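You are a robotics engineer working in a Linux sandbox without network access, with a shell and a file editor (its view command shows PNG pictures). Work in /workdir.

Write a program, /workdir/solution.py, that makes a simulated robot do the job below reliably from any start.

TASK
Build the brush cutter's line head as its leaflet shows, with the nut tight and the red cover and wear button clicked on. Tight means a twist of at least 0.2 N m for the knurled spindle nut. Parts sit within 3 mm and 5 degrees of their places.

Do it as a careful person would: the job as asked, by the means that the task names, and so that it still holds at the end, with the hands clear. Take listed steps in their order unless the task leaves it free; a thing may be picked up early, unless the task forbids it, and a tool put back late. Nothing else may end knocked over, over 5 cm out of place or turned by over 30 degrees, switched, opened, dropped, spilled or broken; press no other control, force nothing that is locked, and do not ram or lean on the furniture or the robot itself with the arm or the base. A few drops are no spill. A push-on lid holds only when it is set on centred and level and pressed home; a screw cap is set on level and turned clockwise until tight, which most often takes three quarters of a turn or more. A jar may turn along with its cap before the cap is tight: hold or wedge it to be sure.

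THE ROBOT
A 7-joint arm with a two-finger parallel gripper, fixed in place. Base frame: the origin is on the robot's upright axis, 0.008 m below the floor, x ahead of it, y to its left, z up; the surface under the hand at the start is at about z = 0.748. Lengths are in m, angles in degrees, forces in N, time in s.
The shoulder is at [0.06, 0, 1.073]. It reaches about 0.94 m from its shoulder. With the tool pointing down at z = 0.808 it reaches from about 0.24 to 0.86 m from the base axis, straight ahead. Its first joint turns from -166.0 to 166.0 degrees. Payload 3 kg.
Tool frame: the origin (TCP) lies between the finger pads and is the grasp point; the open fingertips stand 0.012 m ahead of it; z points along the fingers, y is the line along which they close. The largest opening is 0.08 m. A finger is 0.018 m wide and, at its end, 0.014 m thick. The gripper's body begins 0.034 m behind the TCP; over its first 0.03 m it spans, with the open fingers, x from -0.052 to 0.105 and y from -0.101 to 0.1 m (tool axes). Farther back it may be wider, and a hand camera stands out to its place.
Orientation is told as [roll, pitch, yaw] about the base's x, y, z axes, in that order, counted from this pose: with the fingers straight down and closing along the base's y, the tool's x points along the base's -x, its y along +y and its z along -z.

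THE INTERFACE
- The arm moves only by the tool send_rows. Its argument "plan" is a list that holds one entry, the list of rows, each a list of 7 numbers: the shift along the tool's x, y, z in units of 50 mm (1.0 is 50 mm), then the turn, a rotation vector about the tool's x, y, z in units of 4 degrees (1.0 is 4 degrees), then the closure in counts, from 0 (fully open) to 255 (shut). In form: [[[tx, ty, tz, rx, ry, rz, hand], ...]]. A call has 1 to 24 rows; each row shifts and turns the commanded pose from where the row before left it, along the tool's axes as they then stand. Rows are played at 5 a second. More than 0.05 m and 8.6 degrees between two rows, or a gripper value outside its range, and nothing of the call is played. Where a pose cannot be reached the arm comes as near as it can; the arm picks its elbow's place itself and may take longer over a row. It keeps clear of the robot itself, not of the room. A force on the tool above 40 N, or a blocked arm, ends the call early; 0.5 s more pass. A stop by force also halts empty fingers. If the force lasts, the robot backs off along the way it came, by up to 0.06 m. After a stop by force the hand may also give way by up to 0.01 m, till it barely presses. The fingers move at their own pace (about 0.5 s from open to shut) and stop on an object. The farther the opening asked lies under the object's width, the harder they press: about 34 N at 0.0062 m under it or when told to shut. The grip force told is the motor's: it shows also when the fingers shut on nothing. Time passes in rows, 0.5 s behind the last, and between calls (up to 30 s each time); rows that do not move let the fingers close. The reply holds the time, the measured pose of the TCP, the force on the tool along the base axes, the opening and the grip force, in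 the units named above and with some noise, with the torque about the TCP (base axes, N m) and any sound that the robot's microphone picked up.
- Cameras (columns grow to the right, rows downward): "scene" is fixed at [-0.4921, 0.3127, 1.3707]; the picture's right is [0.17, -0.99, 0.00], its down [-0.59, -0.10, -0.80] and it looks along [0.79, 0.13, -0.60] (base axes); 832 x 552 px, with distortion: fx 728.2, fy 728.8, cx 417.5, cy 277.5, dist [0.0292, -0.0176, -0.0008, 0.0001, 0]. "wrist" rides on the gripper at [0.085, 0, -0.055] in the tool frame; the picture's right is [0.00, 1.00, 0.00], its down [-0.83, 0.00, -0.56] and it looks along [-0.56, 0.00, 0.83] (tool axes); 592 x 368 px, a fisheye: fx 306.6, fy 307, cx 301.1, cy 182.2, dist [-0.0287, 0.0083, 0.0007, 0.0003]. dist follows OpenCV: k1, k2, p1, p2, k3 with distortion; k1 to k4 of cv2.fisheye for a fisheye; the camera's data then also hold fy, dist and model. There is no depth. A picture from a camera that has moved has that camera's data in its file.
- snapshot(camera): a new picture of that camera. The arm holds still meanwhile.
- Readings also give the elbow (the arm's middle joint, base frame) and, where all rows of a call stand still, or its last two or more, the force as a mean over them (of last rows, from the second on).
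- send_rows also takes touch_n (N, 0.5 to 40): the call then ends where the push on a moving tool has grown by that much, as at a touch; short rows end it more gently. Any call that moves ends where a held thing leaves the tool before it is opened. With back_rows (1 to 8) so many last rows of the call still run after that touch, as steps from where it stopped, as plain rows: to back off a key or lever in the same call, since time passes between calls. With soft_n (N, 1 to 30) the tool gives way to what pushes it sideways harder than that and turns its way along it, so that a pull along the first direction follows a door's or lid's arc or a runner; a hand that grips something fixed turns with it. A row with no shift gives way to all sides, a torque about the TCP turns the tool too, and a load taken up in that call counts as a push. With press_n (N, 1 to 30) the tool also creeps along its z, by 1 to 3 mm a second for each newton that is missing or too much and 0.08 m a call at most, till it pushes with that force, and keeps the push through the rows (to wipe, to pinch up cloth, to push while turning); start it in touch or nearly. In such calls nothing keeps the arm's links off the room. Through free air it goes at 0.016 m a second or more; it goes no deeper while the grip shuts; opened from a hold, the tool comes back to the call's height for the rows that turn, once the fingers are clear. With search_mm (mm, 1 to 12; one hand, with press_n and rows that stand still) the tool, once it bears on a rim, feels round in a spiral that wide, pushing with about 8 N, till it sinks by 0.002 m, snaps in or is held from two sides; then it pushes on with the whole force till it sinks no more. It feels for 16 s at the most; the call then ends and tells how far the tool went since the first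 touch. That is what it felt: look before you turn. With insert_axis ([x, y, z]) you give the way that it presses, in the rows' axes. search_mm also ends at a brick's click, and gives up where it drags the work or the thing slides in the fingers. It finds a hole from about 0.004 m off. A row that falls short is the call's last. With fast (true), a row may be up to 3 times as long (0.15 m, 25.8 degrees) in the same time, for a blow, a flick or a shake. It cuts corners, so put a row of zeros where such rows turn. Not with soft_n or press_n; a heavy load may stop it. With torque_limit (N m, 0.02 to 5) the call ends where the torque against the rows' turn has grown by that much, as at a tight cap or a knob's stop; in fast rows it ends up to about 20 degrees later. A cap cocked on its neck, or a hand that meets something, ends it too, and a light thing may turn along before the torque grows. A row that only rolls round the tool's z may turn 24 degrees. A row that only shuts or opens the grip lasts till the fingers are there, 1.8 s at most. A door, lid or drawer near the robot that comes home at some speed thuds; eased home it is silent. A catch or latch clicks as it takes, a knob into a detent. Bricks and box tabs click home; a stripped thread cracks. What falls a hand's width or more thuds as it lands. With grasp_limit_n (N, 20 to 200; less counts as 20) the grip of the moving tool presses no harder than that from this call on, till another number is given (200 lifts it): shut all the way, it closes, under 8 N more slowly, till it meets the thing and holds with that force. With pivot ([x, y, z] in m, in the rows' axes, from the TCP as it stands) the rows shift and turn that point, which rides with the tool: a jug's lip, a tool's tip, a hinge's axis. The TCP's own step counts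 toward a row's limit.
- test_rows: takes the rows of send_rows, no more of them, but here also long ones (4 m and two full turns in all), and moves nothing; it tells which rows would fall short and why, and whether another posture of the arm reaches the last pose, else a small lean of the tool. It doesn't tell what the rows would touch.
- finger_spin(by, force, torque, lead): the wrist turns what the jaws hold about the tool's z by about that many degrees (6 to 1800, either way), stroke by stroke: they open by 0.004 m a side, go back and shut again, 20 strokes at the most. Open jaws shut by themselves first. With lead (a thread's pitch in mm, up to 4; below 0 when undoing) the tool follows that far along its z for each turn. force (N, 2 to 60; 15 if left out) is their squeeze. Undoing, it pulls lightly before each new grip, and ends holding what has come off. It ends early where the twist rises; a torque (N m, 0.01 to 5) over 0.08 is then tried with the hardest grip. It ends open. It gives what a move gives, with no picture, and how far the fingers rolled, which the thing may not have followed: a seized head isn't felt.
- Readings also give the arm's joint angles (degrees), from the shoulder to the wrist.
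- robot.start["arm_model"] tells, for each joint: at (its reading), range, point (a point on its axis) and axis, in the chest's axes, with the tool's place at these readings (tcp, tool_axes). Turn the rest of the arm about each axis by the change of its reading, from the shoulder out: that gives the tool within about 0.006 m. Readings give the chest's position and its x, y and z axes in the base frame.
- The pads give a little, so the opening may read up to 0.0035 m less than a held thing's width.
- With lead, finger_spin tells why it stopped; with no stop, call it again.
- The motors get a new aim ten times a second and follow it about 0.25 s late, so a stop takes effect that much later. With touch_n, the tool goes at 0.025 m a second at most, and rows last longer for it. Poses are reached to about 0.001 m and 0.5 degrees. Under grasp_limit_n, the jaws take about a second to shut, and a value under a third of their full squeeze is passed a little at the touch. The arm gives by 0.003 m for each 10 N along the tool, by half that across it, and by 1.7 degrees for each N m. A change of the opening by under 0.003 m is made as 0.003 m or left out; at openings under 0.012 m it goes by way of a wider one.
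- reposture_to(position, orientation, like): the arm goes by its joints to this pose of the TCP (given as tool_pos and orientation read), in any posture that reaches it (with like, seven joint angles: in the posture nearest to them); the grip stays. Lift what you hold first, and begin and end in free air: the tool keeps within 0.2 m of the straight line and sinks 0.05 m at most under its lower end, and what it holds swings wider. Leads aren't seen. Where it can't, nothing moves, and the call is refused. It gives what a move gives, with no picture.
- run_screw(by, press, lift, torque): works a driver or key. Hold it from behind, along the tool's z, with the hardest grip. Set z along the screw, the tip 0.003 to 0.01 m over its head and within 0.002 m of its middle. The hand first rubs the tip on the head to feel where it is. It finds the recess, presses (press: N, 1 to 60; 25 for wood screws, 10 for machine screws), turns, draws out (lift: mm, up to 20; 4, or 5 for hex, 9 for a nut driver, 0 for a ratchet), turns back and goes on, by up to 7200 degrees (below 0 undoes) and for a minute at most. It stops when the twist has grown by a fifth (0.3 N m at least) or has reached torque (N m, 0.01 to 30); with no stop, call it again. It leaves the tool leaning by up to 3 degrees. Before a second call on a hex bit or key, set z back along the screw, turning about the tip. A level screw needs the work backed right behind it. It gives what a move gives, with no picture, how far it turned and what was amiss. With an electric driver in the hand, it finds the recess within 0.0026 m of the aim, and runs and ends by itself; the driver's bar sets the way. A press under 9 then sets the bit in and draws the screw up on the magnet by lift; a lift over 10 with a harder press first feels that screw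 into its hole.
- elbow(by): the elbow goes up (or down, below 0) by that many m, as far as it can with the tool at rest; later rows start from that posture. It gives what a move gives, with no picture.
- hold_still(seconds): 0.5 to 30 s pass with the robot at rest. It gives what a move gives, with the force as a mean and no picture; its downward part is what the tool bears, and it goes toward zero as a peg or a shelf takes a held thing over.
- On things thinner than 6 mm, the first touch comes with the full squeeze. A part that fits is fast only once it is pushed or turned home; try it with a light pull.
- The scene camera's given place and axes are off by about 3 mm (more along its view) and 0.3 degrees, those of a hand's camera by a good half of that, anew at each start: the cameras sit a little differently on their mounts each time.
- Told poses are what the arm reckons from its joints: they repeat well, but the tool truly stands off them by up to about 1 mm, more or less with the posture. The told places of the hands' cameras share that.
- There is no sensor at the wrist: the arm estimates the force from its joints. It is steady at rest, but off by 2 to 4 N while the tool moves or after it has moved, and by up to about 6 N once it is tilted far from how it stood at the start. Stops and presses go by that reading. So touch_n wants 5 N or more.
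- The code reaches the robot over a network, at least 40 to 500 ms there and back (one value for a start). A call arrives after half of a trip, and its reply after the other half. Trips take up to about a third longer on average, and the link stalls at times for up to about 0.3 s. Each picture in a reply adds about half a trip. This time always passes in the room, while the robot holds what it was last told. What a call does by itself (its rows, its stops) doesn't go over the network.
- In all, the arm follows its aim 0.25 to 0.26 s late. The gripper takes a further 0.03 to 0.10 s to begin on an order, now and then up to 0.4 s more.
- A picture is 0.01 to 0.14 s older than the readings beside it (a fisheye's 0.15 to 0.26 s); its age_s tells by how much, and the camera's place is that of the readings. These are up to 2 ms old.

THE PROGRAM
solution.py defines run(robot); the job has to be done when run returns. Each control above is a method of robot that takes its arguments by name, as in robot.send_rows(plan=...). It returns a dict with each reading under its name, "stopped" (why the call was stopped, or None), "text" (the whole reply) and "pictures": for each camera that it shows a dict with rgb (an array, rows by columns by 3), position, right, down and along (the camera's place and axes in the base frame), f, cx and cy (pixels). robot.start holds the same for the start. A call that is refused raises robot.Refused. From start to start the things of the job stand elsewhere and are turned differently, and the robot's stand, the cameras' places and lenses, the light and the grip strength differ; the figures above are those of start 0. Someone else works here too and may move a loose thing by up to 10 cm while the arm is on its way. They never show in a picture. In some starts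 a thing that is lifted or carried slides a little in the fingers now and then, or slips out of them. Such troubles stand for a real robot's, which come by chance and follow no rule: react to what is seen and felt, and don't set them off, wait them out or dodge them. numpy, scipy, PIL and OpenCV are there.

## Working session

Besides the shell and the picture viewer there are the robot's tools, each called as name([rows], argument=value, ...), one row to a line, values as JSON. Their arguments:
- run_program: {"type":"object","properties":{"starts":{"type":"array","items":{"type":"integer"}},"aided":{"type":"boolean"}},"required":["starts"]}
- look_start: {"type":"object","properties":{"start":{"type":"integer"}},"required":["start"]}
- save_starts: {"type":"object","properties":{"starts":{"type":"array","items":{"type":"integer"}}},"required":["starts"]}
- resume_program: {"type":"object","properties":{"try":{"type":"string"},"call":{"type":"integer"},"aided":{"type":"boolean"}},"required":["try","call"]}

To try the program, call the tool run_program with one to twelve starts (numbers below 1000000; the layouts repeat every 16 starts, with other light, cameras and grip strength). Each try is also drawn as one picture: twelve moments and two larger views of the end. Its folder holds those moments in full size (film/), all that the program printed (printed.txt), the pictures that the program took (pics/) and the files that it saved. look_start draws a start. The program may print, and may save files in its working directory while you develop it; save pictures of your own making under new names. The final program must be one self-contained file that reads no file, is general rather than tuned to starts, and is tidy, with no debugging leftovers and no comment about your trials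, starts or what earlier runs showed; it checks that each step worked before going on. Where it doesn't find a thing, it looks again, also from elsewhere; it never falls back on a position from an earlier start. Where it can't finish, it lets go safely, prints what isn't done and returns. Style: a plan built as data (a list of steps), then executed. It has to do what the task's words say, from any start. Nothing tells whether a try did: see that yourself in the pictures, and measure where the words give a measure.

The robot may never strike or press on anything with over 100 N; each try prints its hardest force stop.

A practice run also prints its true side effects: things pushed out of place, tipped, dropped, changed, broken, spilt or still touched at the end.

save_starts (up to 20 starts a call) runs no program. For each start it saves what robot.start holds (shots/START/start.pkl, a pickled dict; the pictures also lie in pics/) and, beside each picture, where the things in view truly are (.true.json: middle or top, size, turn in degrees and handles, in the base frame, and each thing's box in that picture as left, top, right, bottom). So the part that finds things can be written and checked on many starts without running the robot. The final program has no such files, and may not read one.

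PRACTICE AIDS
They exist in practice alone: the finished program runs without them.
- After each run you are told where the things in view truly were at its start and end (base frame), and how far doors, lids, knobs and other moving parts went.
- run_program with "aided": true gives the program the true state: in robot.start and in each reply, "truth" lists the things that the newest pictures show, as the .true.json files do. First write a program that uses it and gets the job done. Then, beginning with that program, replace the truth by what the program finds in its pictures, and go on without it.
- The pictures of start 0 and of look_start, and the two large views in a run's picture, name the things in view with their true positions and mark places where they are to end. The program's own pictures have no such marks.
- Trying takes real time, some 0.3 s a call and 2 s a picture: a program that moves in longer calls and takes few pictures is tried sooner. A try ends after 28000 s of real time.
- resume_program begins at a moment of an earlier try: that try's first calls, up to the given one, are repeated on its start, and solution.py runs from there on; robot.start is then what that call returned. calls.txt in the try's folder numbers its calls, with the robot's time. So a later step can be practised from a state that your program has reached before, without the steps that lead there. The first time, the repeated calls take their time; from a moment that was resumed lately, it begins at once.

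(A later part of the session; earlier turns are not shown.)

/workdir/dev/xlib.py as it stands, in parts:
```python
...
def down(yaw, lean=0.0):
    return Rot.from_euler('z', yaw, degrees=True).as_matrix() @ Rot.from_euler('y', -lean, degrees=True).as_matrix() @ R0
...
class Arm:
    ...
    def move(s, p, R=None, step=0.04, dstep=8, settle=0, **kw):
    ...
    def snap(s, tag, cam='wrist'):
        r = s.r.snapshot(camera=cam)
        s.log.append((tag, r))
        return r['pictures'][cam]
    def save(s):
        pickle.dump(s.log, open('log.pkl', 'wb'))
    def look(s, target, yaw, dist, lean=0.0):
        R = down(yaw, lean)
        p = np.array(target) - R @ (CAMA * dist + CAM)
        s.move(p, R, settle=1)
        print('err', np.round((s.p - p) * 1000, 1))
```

View /workdir/pics/a.png

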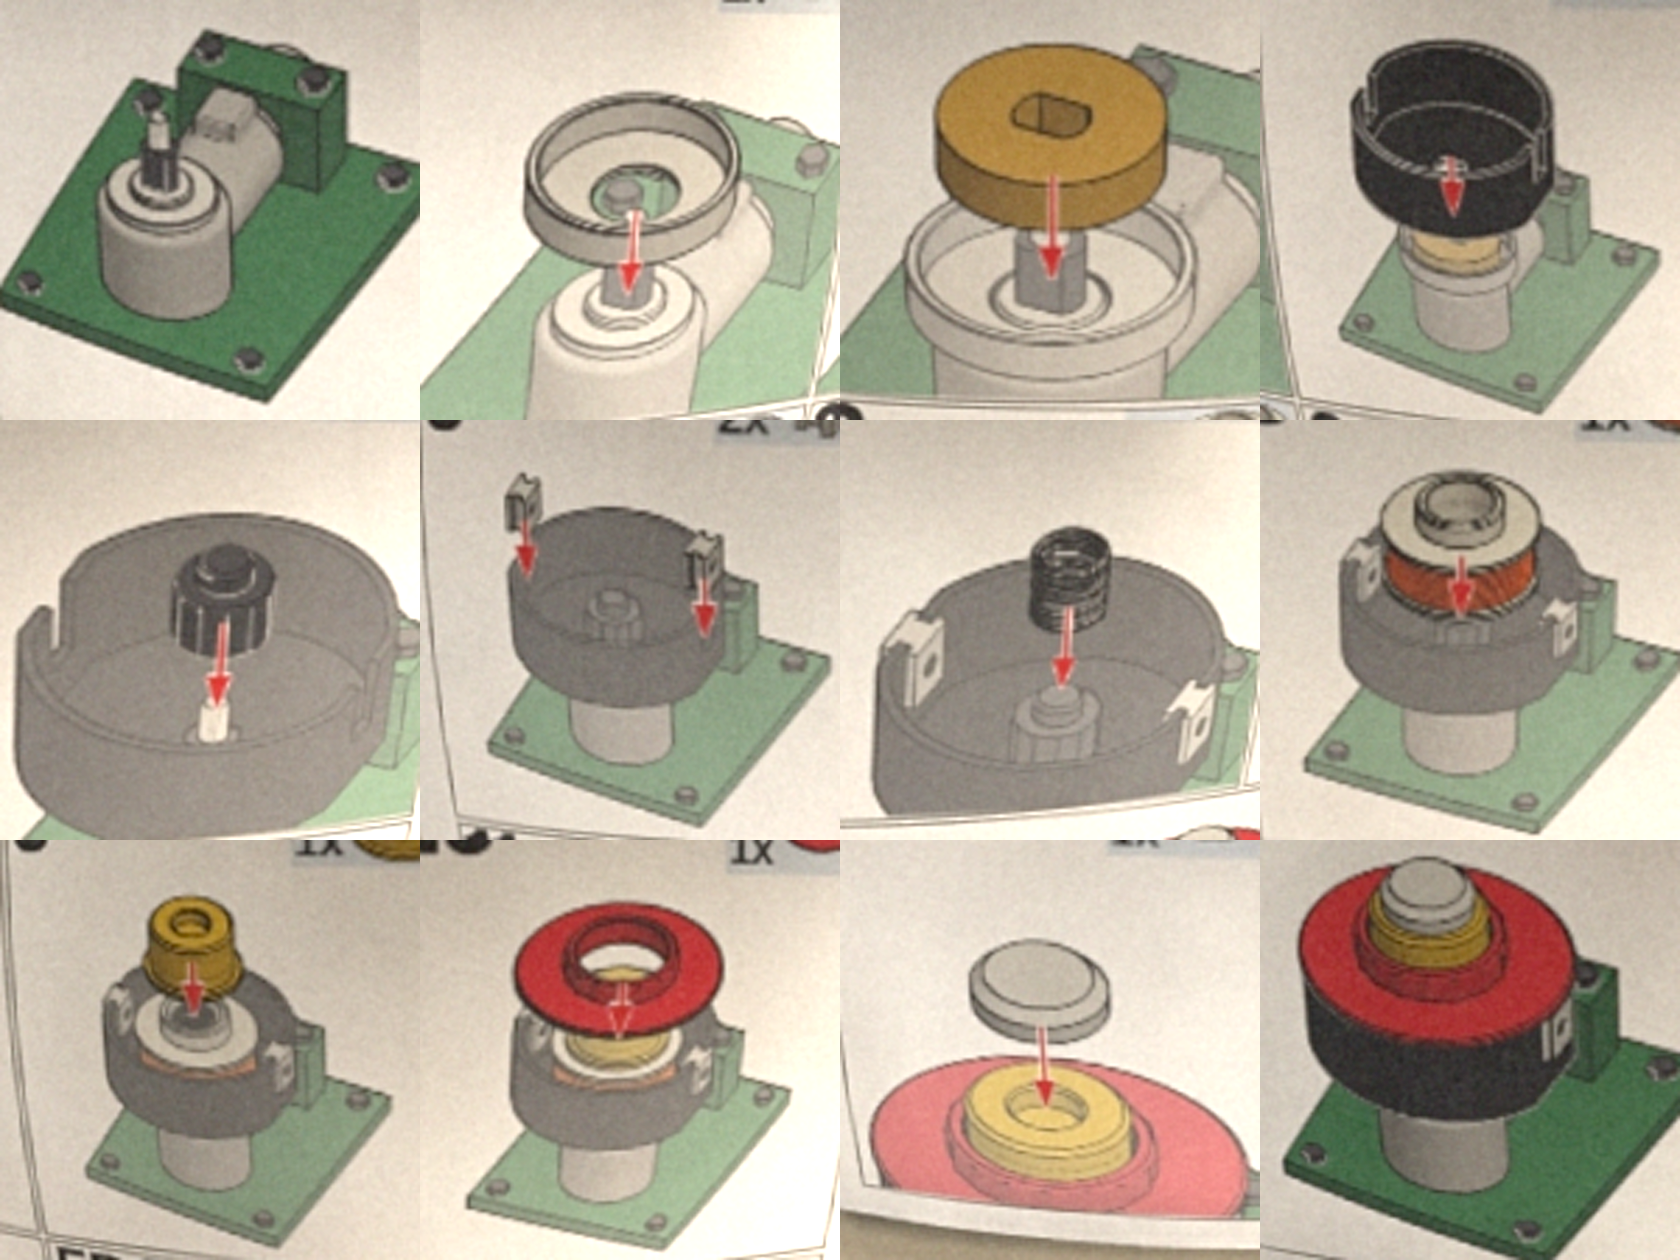

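```bash
cd /workdir; cat >> dev/xlib.py <<'EOF'
def axes(pic): return np.array([pic['right'], pic['down'], pic['along']], float)
def project(pic, P):
    q = (np.asarray(P, float) - pic['position']) @ axes(pic).T
    x, y, z = q[..., 0], q[..., 1], q[..., 2]; k = pic['dist']
    if pic['model'] == 'fisheye':
        r = np.hypot(x, y) + 1e-12; t = np.arctan2(r, z); t2 = t * t
        s = t * (1 + t2 * (k[0] + t2 * (k[1] + t2 * (k[2] + t2 * k[3])))) / r
        u, v = x * s, y * s
    else:
        x, y = x / z, y / z; r2 = x * x + y * y; s = 1 + r2 * (k[0] + r2 * (k[1] + r2 * k[4]))
        u = x * s + 2 * k[2] * x * y + k[3] * (r2 + 2 * x * x); v = y * s + k[2] * (r2 + 2 * y * y) + 2 * k[3] * x * y
    return np.stack([pic['cx'] + pic['f'] * u, pic['cy'] + pic['fy'] * v], -1)
def rays(pic, uv):
    uv = np.asarray(uv, float).reshape(-1, 1, 2)
    K = np.array([[pic['f'], 0, pic['cx']], [0, pic['fy'], pic['cy']], [0, 0, 1]])
    n = (cv2.fisheye.undistortPoints if pic['model'] == 'fisheye' else cv2.undistortPoints)(uv, K, np.array(pic['dist'], float)).reshape(-1, 2)
    d = np.c_[n, np.ones(len(n))] @ axes(pic)
    return d / np.linalg.norm(d, axis=1)[:, None]
def onplane(pic, uv, z):
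    d = rays(pic, uv); return pic['position'] + d * ((z - pic['position'][2]) / d[:, 2])[:, None]
def tri(pairs):
    A = np.zeros((3, 3)); b = np.zeros(3)
    for pic, uv in pairs:
        d = rays(pic, uv)[0]; M = np.eye(3) - np.outer(d, d); A += M; b += M @ pic['position']
    return np.linalg.solve(A, b)
EOF
python3 -c "
import sys; sys.path.insert(0,'dev')
from xlib import *
d=pickle.load(open('shots/0/start.pkl','rb'))['pictures']
print(tri([(d['scene'],(364,259)),(d['wrist'],(301,185))]))
print(onplane(d['scene'],[(281,315),(381,332),(406,285),(205,344),(323,186)],0.752))
"
cat > dev/x2.py <<'EOF'
def run(robot):
    a = Arm(robot)
    T = robot.start['truth']; zt = 0.748
    def orbit(name, c, yaws, dist, lean=0):
        for i, y in enumerate(yaws):
            if i == 0:
                a.move([*a.p[:2], zt + 0.16]); a.move([*c[:2], zt + 0.16], down(y))
            a.look(c, y, dist, lean); a.snap(name)
    orbit('head', [0.245, 0.51, zt + 0.075], [-45, 0, 45, 90, 135, 180], 0.125)
    a.look([0.245, 0.51, zt + 0.075], 90, 0.16, -30); a.snap('head')
    a.look([0.245, 0.51, zt + 0.07], 90, 0.14, 25); a.snap('head')
    a.look([0.245, 0.51, zt + 0.07], 0, 0.14, 25); a.snap('head')
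    for t in T:
        if t['name'] not in ('grass cup', 'drive plate', 'spool housing', 'line eyelet', 'bump spring', 'wound line spool', 'bump knob', 'knurled spindle nut', 'spool cover', 'wear button'): continue
        c = np.array(t['centre']); c[2] = t['foot_top_z'][1] - 0.005
        orbit(t['name'], c, [20, 80, 140], 0.135 if t['name'] not in ('line eyelet', 'bump spring') else 0.15)
        a.look(c, 80, 0.15, 25); a.snap(t['name'])
    a.move([*a.p[:2], zt + 0.2])
    a.save()
EOF
cat dev/xlib.py dev/x2.py > solution.py
```

```text
[0.23856327 0.50757182 0.82888382]
[[0.20396527 0.61195838 0.752     ]
 [0.1926551  0.47514259 0.752     ]
 [0.29481073 0.46107141 0.752     ]
 [0.13404384 0.68807948 0.752     ]
 [0.54002607 0.64763833 0.752     ]]
```

```bash
cd /workdir; sed -i 's/0.245, 0.51/0.2386, 0.5076/g; s/^        c = np.array(t/        if t["centre"][1] > 0.74: continue\n&/' dev/x2.py; cat dev/xlib.py dev/x2.py > solution.py
```

```text
(no output)
```

run_program(starts=[0], aided=true)

```text
start 0: the program ran to its end; ended at 159 s after 121 calls; force stops 0; side effects: none; picture: runs/003_start0/film.png
truly, at the start (base frame, m): grass cup middle [0.238, 0.379, 0.754], turned 17.0 degrees; drive plate middle [-0.03, 0.656, 0.754], turned 68.0 degrees; spool housing middle [0.02, 0.451, 0.766], turned 132.0 degrees; line eyelet middle [0.388, 0.59, 0.758], turned 94.0 degrees; line eyelet middle [0.095, 0.751, 0.758], turned -101.0 degrees; bump spring middle [0.432, 0.425, 0.759], turned -51.0 degrees; wound line spool middle [0.355, 0.468, 0.767], turned -177.0 degrees; bump knob middle [0.53, 0.341, 0.762], turned 105.0 degrees; knurled spindle nut middle [0.146, 0.406, 0.759], turned -153.0 degrees; spool cover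 middle [0.499, 0.515, 0.758], turned -31.0 degrees; wear button middle [0.098, 0.597, 0.756], turned -59.0 degrees
truly, at the end (base frame, m): grass cup middle [0.238, 0.379, 0.754], turned 17.0 degrees; drive plate middle [-0.03, 0.656, 0.754], turned 68.0 degrees; spool housing middle [0.02, 0.451, 0.766], turned 132.0 degrees; line eyelet middle [0.388, 0.59, 0.758], turned 94.0 degrees; line eyelet middle [0.095, 0.751, 0.758], turned -101.0 degrees; bump spring middle [0.432, 0.425, 0.759], turned -51.0 degrees; wound line spool middle [0.355, 0.468, 0.767], turned -177.0 degrees; bump knob middle [0.53, 0.341, 0.762], turned 105.0 degrees; knurled spindle nut middle [0.146, 0.406, 0.759], turned -153.0 degrees; spool cover middle [0.499, 0.515, 0.758], turned -31.0 degrees; wear button middle [0.098, 0.597, 0.756], turned -59.0 degrees; line head leaflet middle [0.344, 0.768, 0.881], turned -5.0 degrees
err [0.7 0.4 0.6]
err [ 0.2 -0.3 -1.1]
err [-0.4 -0.   0.9]
err [ 0.3  1.  -0.3]
err [-0.3 -0.3  0.6]
err [ 0.2 -0.4 -0.3]
err [-0.4 -0.2  0. ]
err [0.1 0.4 0.2]
err [ 0.1 -0.1 -0.2]
err [ 0.6 -0.6 -0.3]
err [-0.2  0.2  0.1]
err [-0.2  0.1  0. ]
err [ 1.  -0.3 -0.2]
err [-0.4  0.7  0.6]
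err [1.1 0.  0. ]
err [-0.6  0.2  0.1]
err [-0.4 -0.1  0.6]
err [0.5 0.2 1. ]
err [-0.3  0.2  0.1]
err [ 0.1 -0.2  0.4]
err [ 1.   0.8 -0.2]
err [ 0.3  0.5 -0.2]
err [0.2 0.1 0.4]
err [-0.3 -0.4 -0.1]
err [ 0.5 -0.5  0.4]
err [ 0.2  0.1 -1. ]
err [-0.1 -0.4  0.6]
err [ 0.2  0.6 -0.6]
err [0.8 0.  0.4]
err [-0.6  0.7  0.1]
err [0.6 0.1 0.3]
err [-0.4 -0.3  0.2]
err [ 0.1 -0.4  0.1]
err [ 0.1 -0.  -0.1]
err [0.1 0.3 0.1]
err [ 0.2 -0.4 -0.4]
err [0.2 0.  0.1]
err [-0.1  0.6 -0.6]
err [ 0.2 -0.3  0.4]
err [-0.1 -0.3 -0.2]
err [-0.2  0.3 -0.3]
err [-198.3  -76.9   82.1]
err [-185.6  -81.3   78.9]
err [-171.5  -75.7   74.3]
err [-23.3  -6.3   9.7]
err [231.5 -81.5  36.4]
err [215.2 -80.8  31.7]
err [202.5 -71.8  27.4]
err [ 0.  -0.8 -0.1]
```

```bash
cd /workdir; python3 -c "
import pickle,cv2,numpy as np
L=pickle.load(open('runs/003_start0/log.pkl','rb'))
for t,r in L[:3]+L[8:9]+L[-14:]: print(t,r['tool_pos'],r['orientation'],r['joint angles'],r['elbow'],r['stopped'])
print(L[-3][1]['text'])
ims=[r['pictures']['wrist']['rgb'][::-1,::-1,::-1] for t,r in L]
cv2.imwrite('pics/a.png',np.vstack([np.hstack(ims[i*3:i*3+3]) for i in range(3)]))
"; tail -25 runs/003_start0/calls.txt
```

```text
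97 135.9 s send_rows
98 136.1 s snapshot
99 138.8 s send_rows
100 139.0 s snapshot
101 140.6 s send_rows
102 142.8 s send_rows
103 143.7 s send_rows
104 143.9 s snapshot
105 144.8 s send_rows
106 145.0 s snapshot
107 146.7 s send_rows
108 146.9 s snapshot
109 148.7 s send_rows
110 148.8 s snapshot
111 149.8 s send_rows
112 151.2 s send_rows
113 152.1 s send_rows
114 152.2 s snapshot
115 153.2 s send_rows
116 153.4 s snapshot
117 154.5 s send_rows
118 154.7 s snapshot
119 157.0 s send_rows
120 157.2 s snapshot
121 158.7 s send_rowsTraceback (most recent call last):
  File "<string>", line 4, in <module>
    for t,r in L[:3]+L[8:9]+L[-14:]: print(t,r['tool_pos'],r['orientation'],r['joint angles'],r['elbow'],r['stopped'])
                                             ~^^^^^^^^^^^^
KeyError: 'tool_pos'
```

View /workdir/pics/a.png

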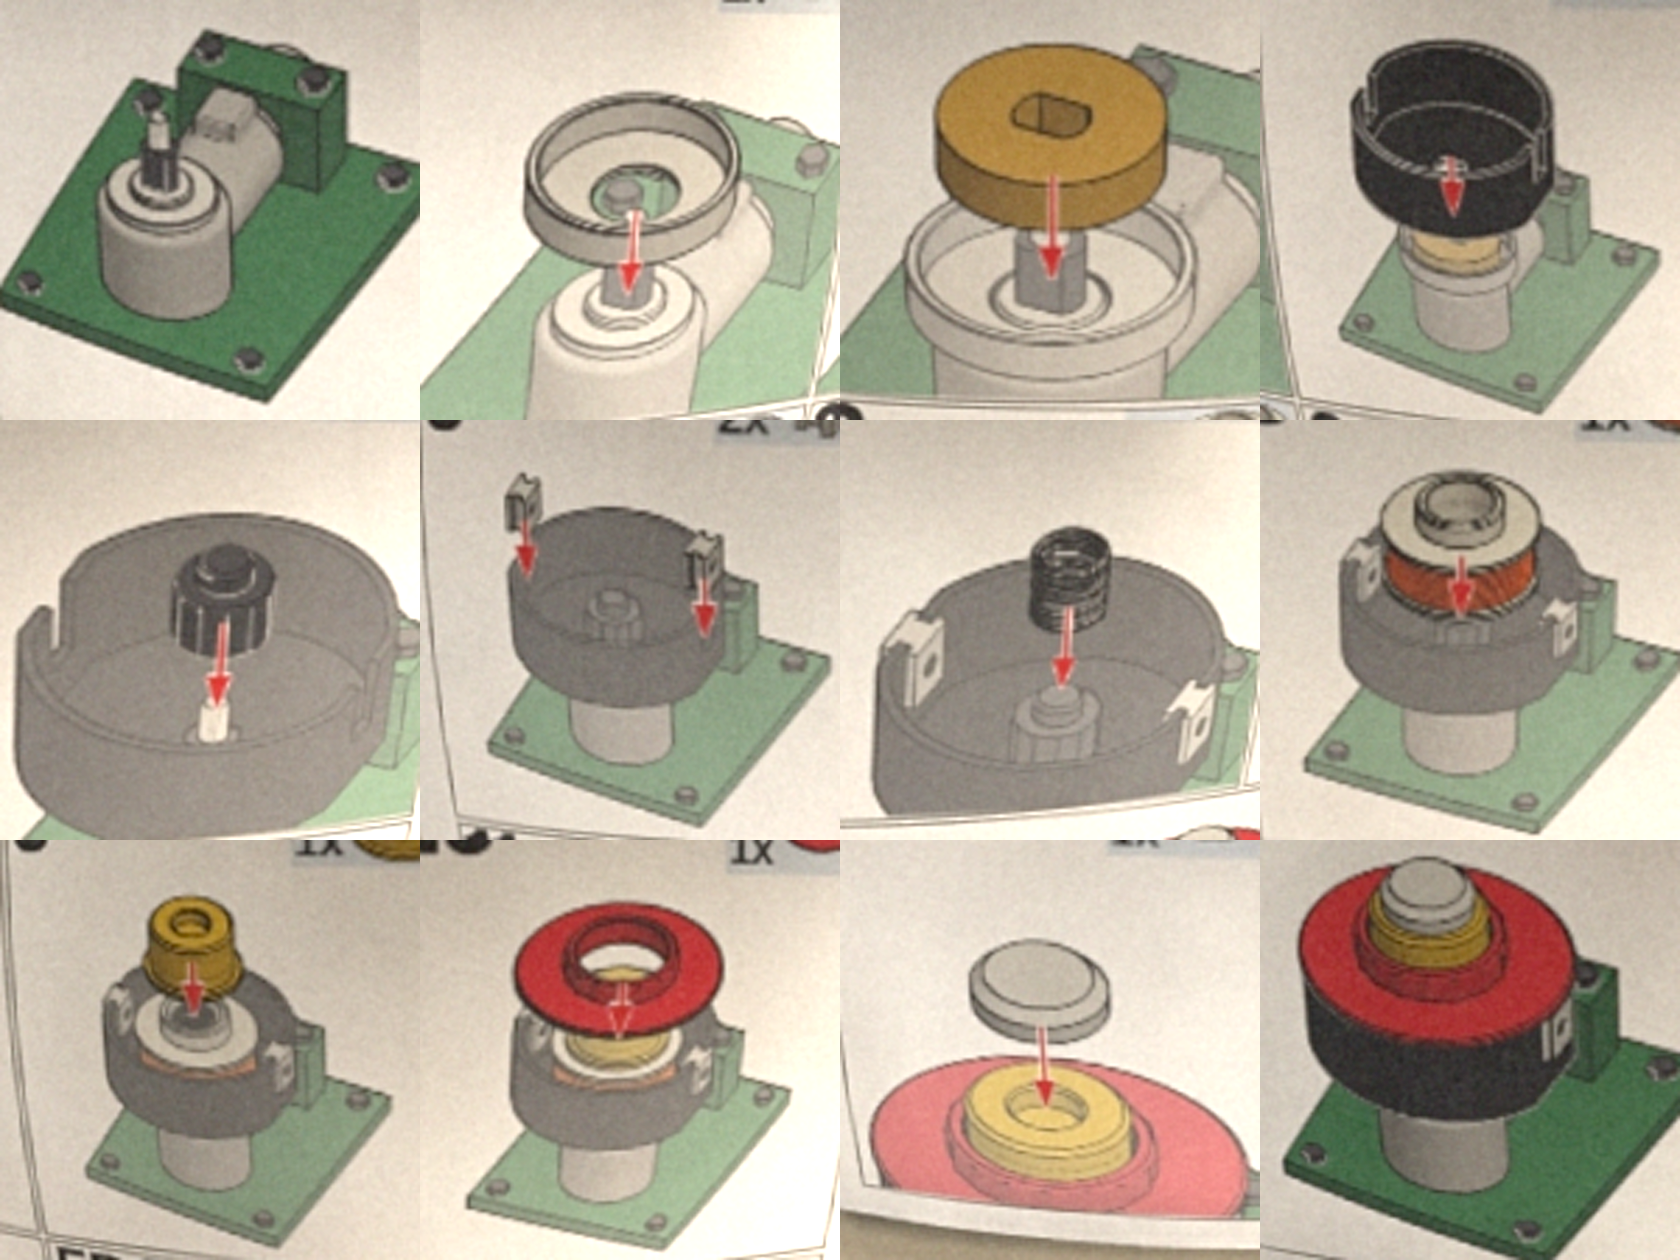

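```bash
cd /workdir; python3 -c "
import pickle,cv2,numpy as np
L=pickle.load(open('runs/003_start0/log.pkl','rb'))
print(L[-3][1]['text'], L[-3][1].keys())
for t,r in L[-12:]: p=r['pictures']['wrist']; print(t,p['position'],p['along'],p['age_s'])
ims=[r['pictures']['wrist']['rgb'][::-1,::-1,::-1] for t,r in L]
T=[cv2.resize(im[84:284,190:390],None,fx=2,fy=2,interpolation=cv2.INTER_CUBIC) for im in ims]
cv2.imwrite('pics/a.png',np.vstack([np.hstack(T[i*3:i*3+3]) for i in range(3)]))
"
```

```text
taken dict_keys(['stopped', 'text', 'taken', 'truth', 'pictures'])
knurled spindle nut [0.0736 0.3813 0.8757] [ 0.5287  0.1962 -0.8258] 0.159
knurled spindle nut [0.1319 0.331  0.8771] [ 0.0945  0.5515 -0.8289] 0.173
knurled spindle nut [0.2032 0.3552 0.8759] [-0.4279  0.3624 -0.828 ] 0.166
knurled spindle nut [0.1226 0.2794 0.8404] [ 0.1462  0.8478 -0.5097] 0.156
spool cover [0.2511 0.3648 0.9332] [ 0.4265  0.6187 -0.6598] 0.158
spool cover [0.2565 0.366  0.9305] [ 0.4215  0.6167 -0.6648] 0.165
spool cover [0.267  0.3648 0.9254] [ 0.387   0.6446 -0.6594] 0.16
spool cover [0.4466 0.3832 0.851 ] [ 0.1939  0.8269 -0.5278] 0.159
wear button [0.2849 0.4367 0.8779] [ 0.3977  0.6695 -0.6274] 0.184
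wear button [0.2638 0.4422 0.8739] [ 0.374   0.6779 -0.6329] 0.168
wear button [0.2534 0.4415 0.8716] [ 0.2936  0.7084 -0.6418] 0.162
wear button [0.0743 0.4691 0.8336] [ 0.1484  0.8489 -0.5073] 0.159
```

View /workdir/pics/a.png

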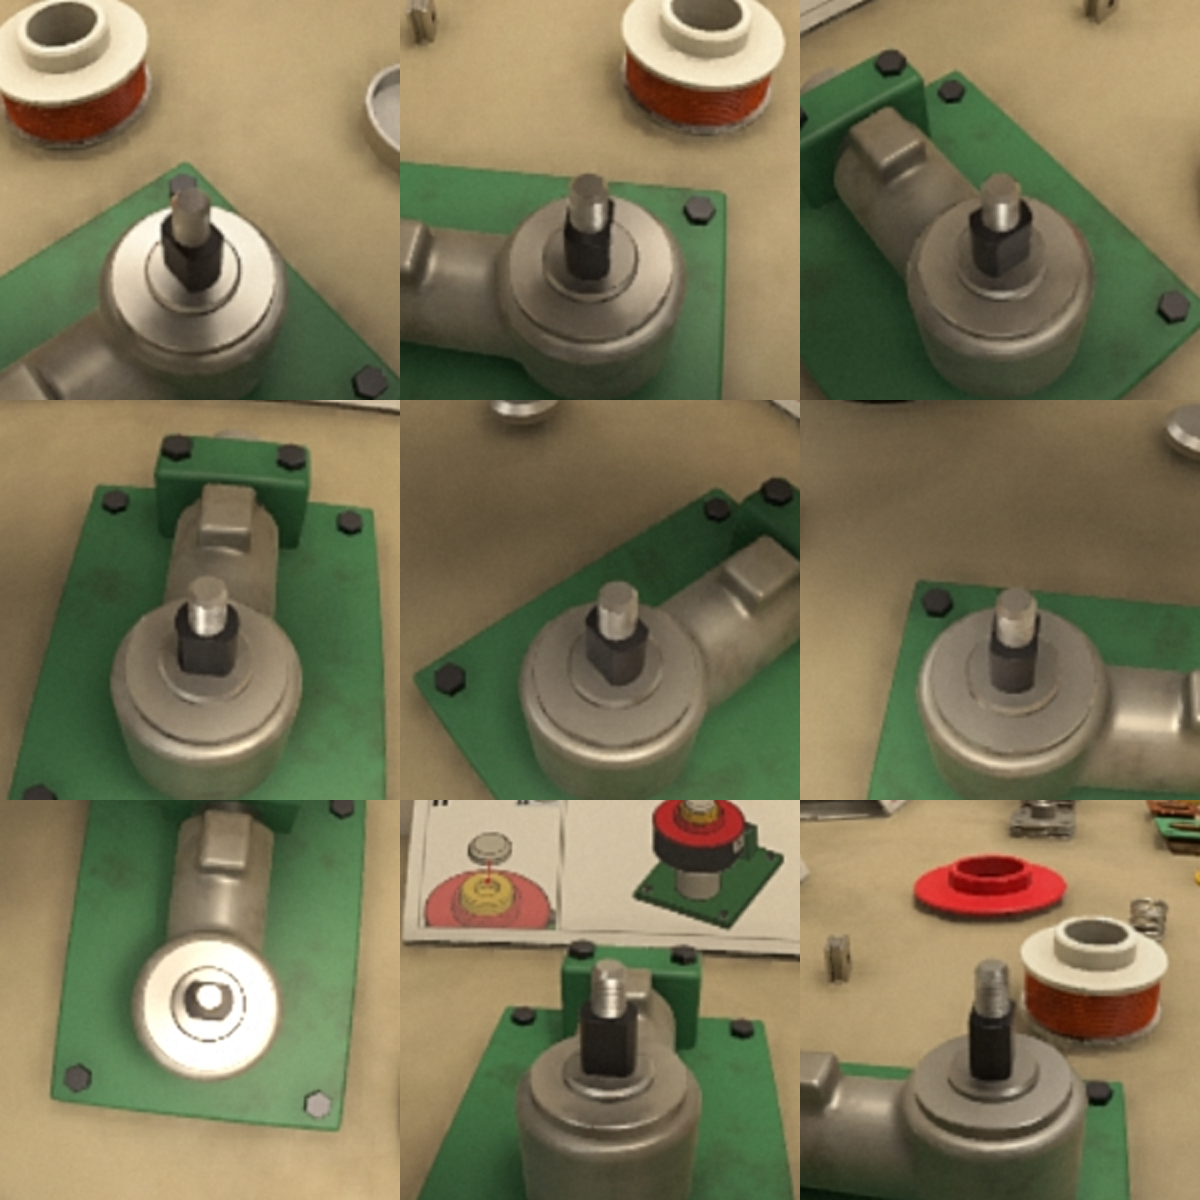

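View /workdir/runs/003_start0/film.png

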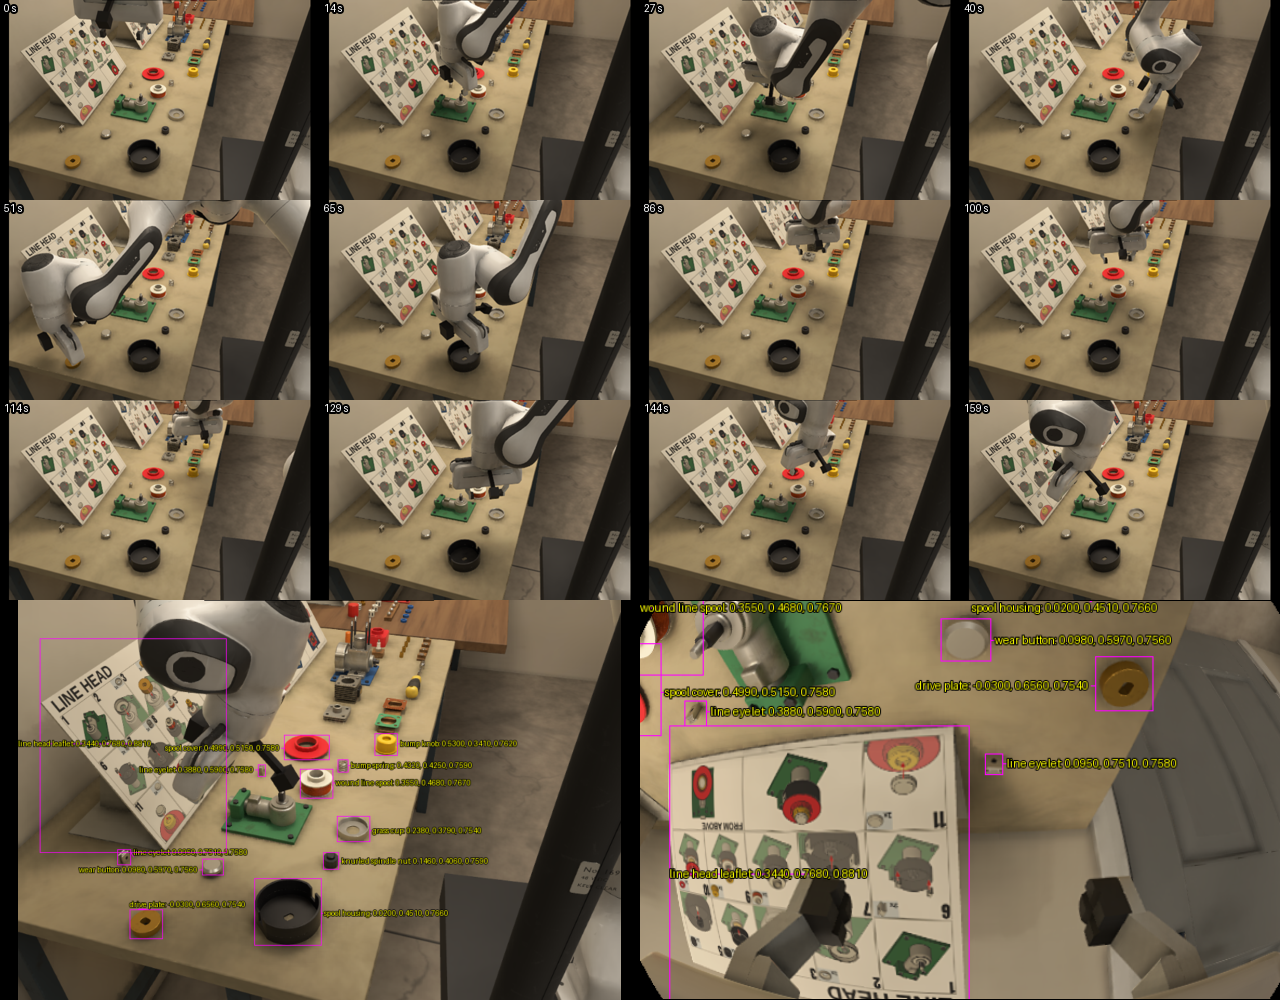

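```bash
cd /workdir; python3 -c "
import pickle,cv2,numpy as np
L=pickle.load(open('runs/003_start0/log.pkl','rb'))[9:]
ims=[r['pictures']['wrist']['rgb'][::-1,::-1,::-1] for t,r in L]
def crop(im,h): return cv2.resize(im[190-h:190+h,290-h:290+h],(360,360),interpolation=cv2.INTER_CUBIC)
H=[80,65,135,36,40,95,75,45,130,50]
rows=[np.hstack([crop(ims[k*4+i],H[k]) for i in range(4)]) for k in range(10)]
cv2.imwrite('pics/a.png',np.vstack(rows[:4]))
cv2.imwrite('pics/b.png',np.vstack([rows[4],np.hstack([rows[5][:,720:],rows[6][:,720:]]),np.hstack([rows[7][:,720:],rows[8][:,1080:],rows[9][:,1080:]])]))
"
```

```text
(no output)
```

View /workdir/pics/a.png

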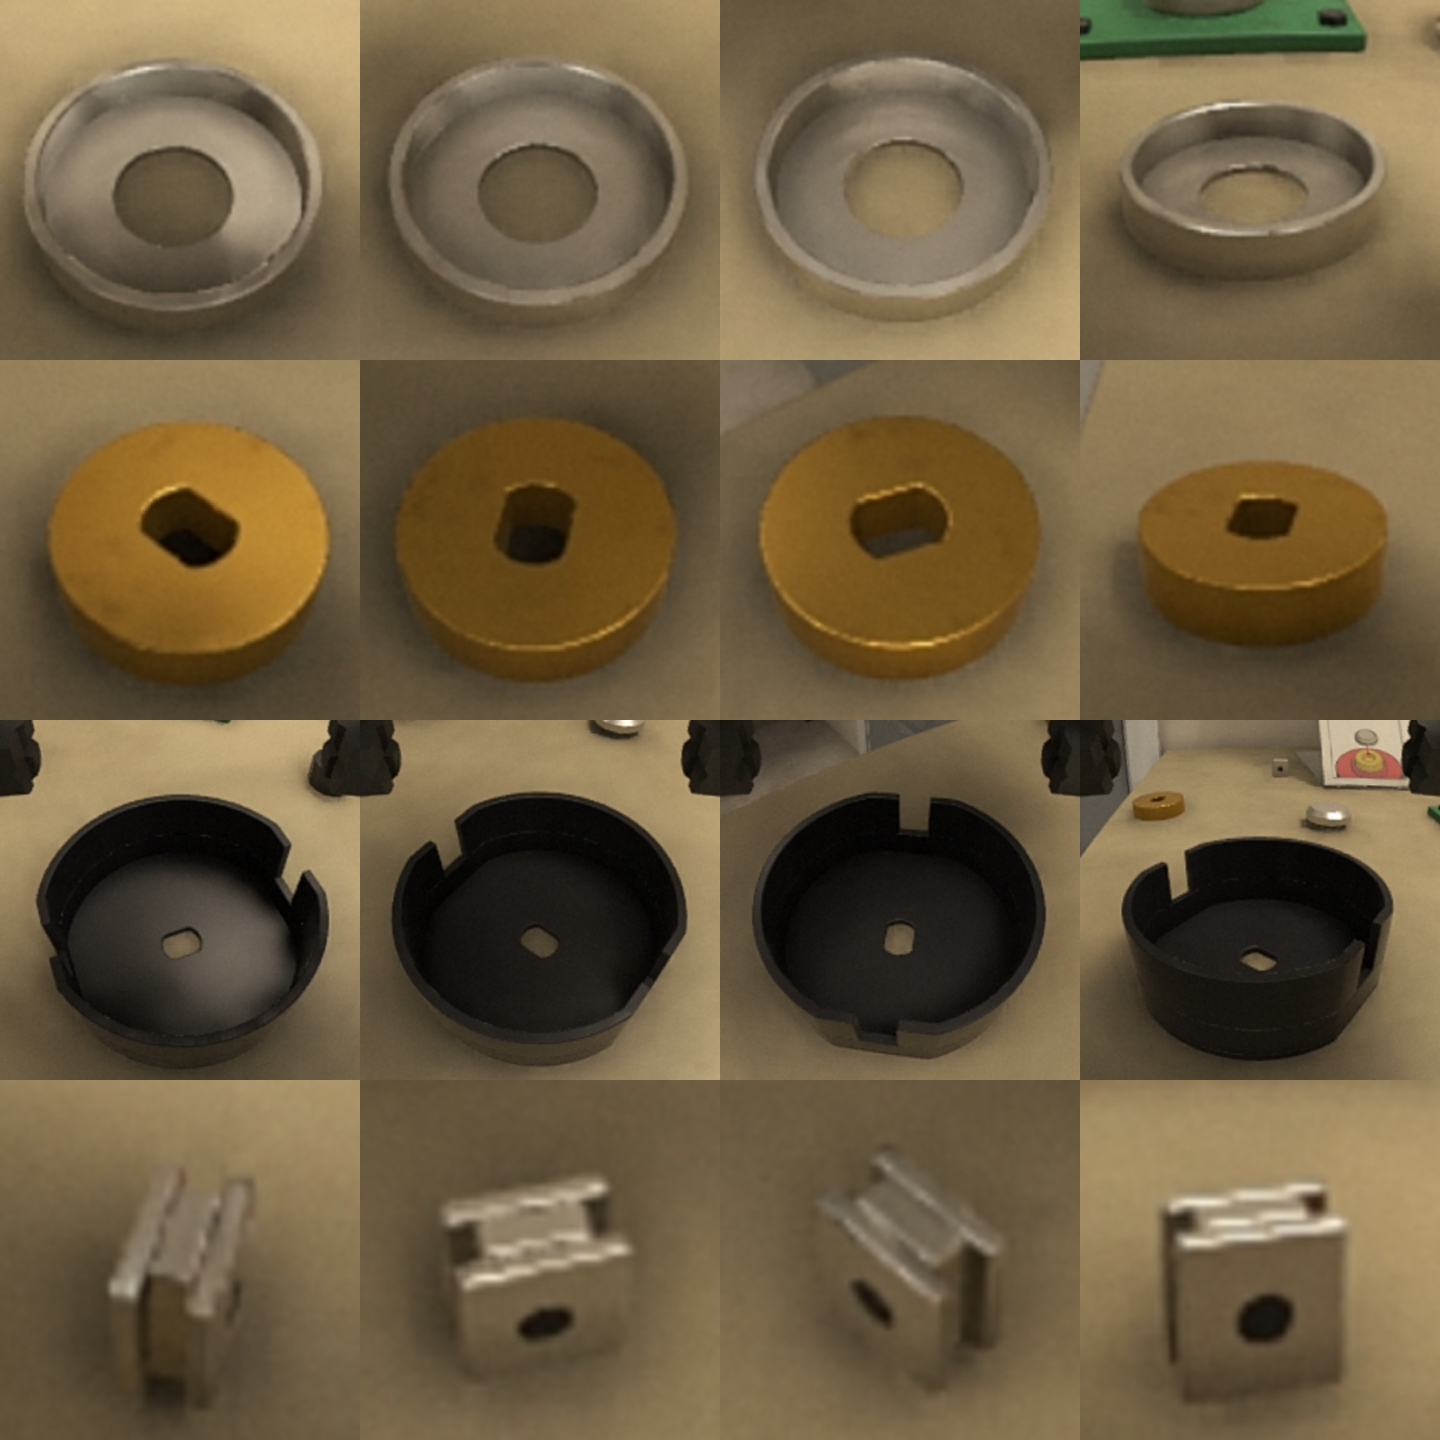

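View /workdir/pics/b.png

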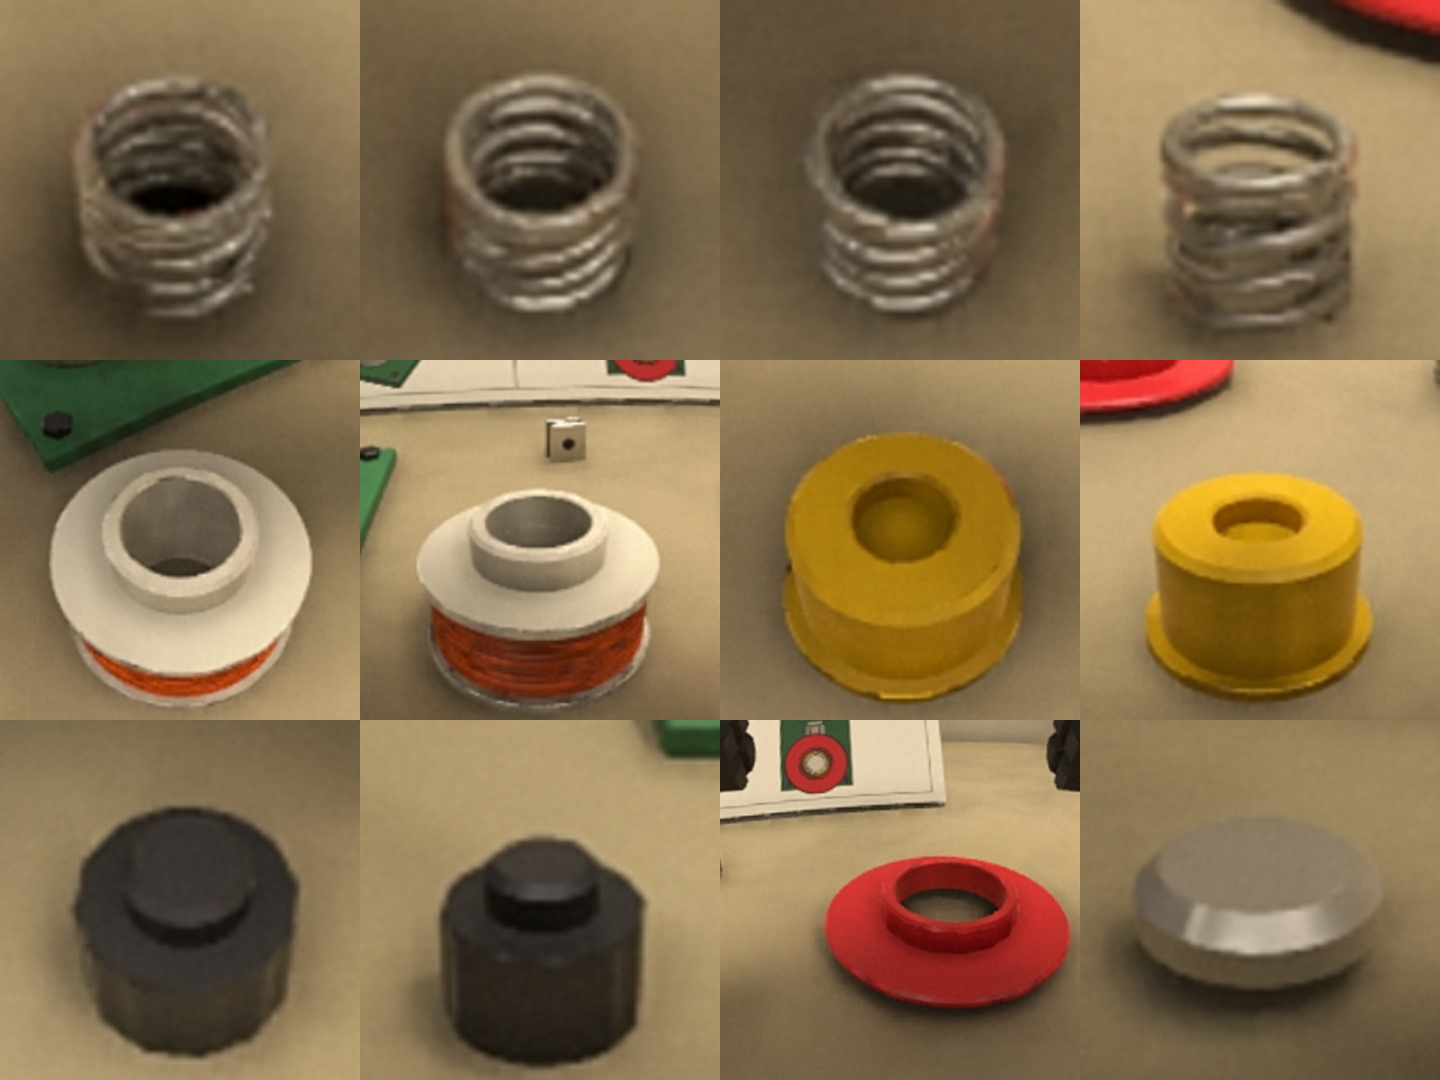

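```bash
cd /workdir; cat > dev/t1.py <<'EOF'
import sys; sys.path.insert(0,'dev')
from xlib import *
np.set_printoptions(precision=1,suppress=True)
L=pickle.load(open('runs/003_start0/log.pkl','rb'))
P=[r['pictures']['wrist'] for t,r in L]
def m(X,Y):
    k=int(Y//400)*3+int(X//400); return P[k],(591-(190+(X%400)/2-.25),367-(84+(Y%400)/2-.25))
pts=dict(top=[(208,590),(609,968),(1001,186),(589,186),(617,595),(1015,603),(191,201)],
 cFL=[(97,487),(509,1007),(716,488)],cFR=[(372,511),(762,1021),(955,70)],cNR=[(724,193),(339,1130),(185,162)],cNL=[(52,1098),(414,675),(918,580)],
 bFL=[(114,499),(523,1013),(717,508)],bFR=[(350,520),(742,1025),(951,89)],bNR=[(1173,305),(700,208),(317,1104)],bNL=[(77,1079),(450,677),(937,601),(371,381)],
 kL=[(176,445),(582,946),(777,490)],kR=[(291,455),(684,952),(890,60)],BfL=[(156,468),(561,960)],BfR=[(309,480),(700,967),(923,75)])
top=tri([m(*p) for p in pts['top']]); print(top*1000)
W={k:tri([m(*p) for p in v]) for k,v in pts.items()}
d=W['bFL']+W['bFR']-W['bNL']-W['bNR']; yaw=np.arctan2(d[1],d[0])-np.pi/2; print(np.degrees(yaw))
for k,w in W.items(): print(k,Rot.from_euler('z',-yaw).apply(w-[top[0],top[1],0.748])*1000)
# side sections
T={t['name']:t for t in reversed(__import__('json').load(open('shots/0/pics/000_scene.true.json'))['things'])}
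T['head']=dict(centre=top)
out=[]
for k in [7,8,12,16,20,24,28,32,36,40,44,48]:
    p=P[k]; c=np.array(T[L[k][0]]['centre']); c[2]=0.748
    a=c-p['position']; a[2]=0; a/=np.linalg.norm(a); s=np.array([a[1],-a[0],0])
    half={7:30,8:30,12:35,16:30,20:55,24:15,28:20,32:40,36:30,40:20,44:55,48:20}[k]; zc=65 if k<9 else half*.5
    g=np.linspace(-half,half,420); U,V=np.meshgrid(g,zc-g)
    uv=project(p,c+U[...,None]*s/1000+V[...,None]*[0,0,.001]).astype('f')
    im=cv2.remap(p['rgb'],uv[...,0],uv[...,1],cv2.INTER_CUBIC)[...,::-1].copy()
    im=(255*(im/255)**.6).astype('uint8')
    for v in range(-60,120,5):
        y=int(round((zc+half-v)/2/half*419)); x=int(round((half+v)/2/half*419))
        cv2.line(im,(0,y),(12,y),(255,0,0)); cv2.line(im,(x,408),(x,419),(255,0,0))
        if v%10==0: cv2.putText(im,str(v),(14,y+4),0,.4,(255,0,0)); cv2.putText(im,str(v),(x-8,404),0,.4,(255,0,0))
        for u in range(-60,60,5): cv2.circle(im,(int(round((half+u)/2/half*419)),y),1 if u%10==0 and v%10==0 else 0,(255,0,0),-1)
    out.append(im)
cv2.imwrite('pics/a.png',np.vstack([np.hstack(out[i*4:i*4+4]) for i in range(3)]))
EOF
python3 dev/t1.py
```

```text
[239.7 510.1 824.5]
-6.551234511016699
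top [ 0.   0.  76.5]
cFL [-54.3  96.7   4.7]
cFR [55.2 99.4  3.1]
cNR [ 58.2 -40.6  -1. ]
cNL [-55.3 -41.    2.6]
bFL [-45.1  87.2   7.9]
bFR [44.8 87.6  8.2]
bNR [ 45.1 -30.8   7.4]
bNL [-45.4 -31.7   5.1]
kL [-19.1  82.   42.3]
kR [18.7 83.1 41.7]
BfL [-24.5  68.3  43.6]
BfR [24.2 71.2 41.5]
```

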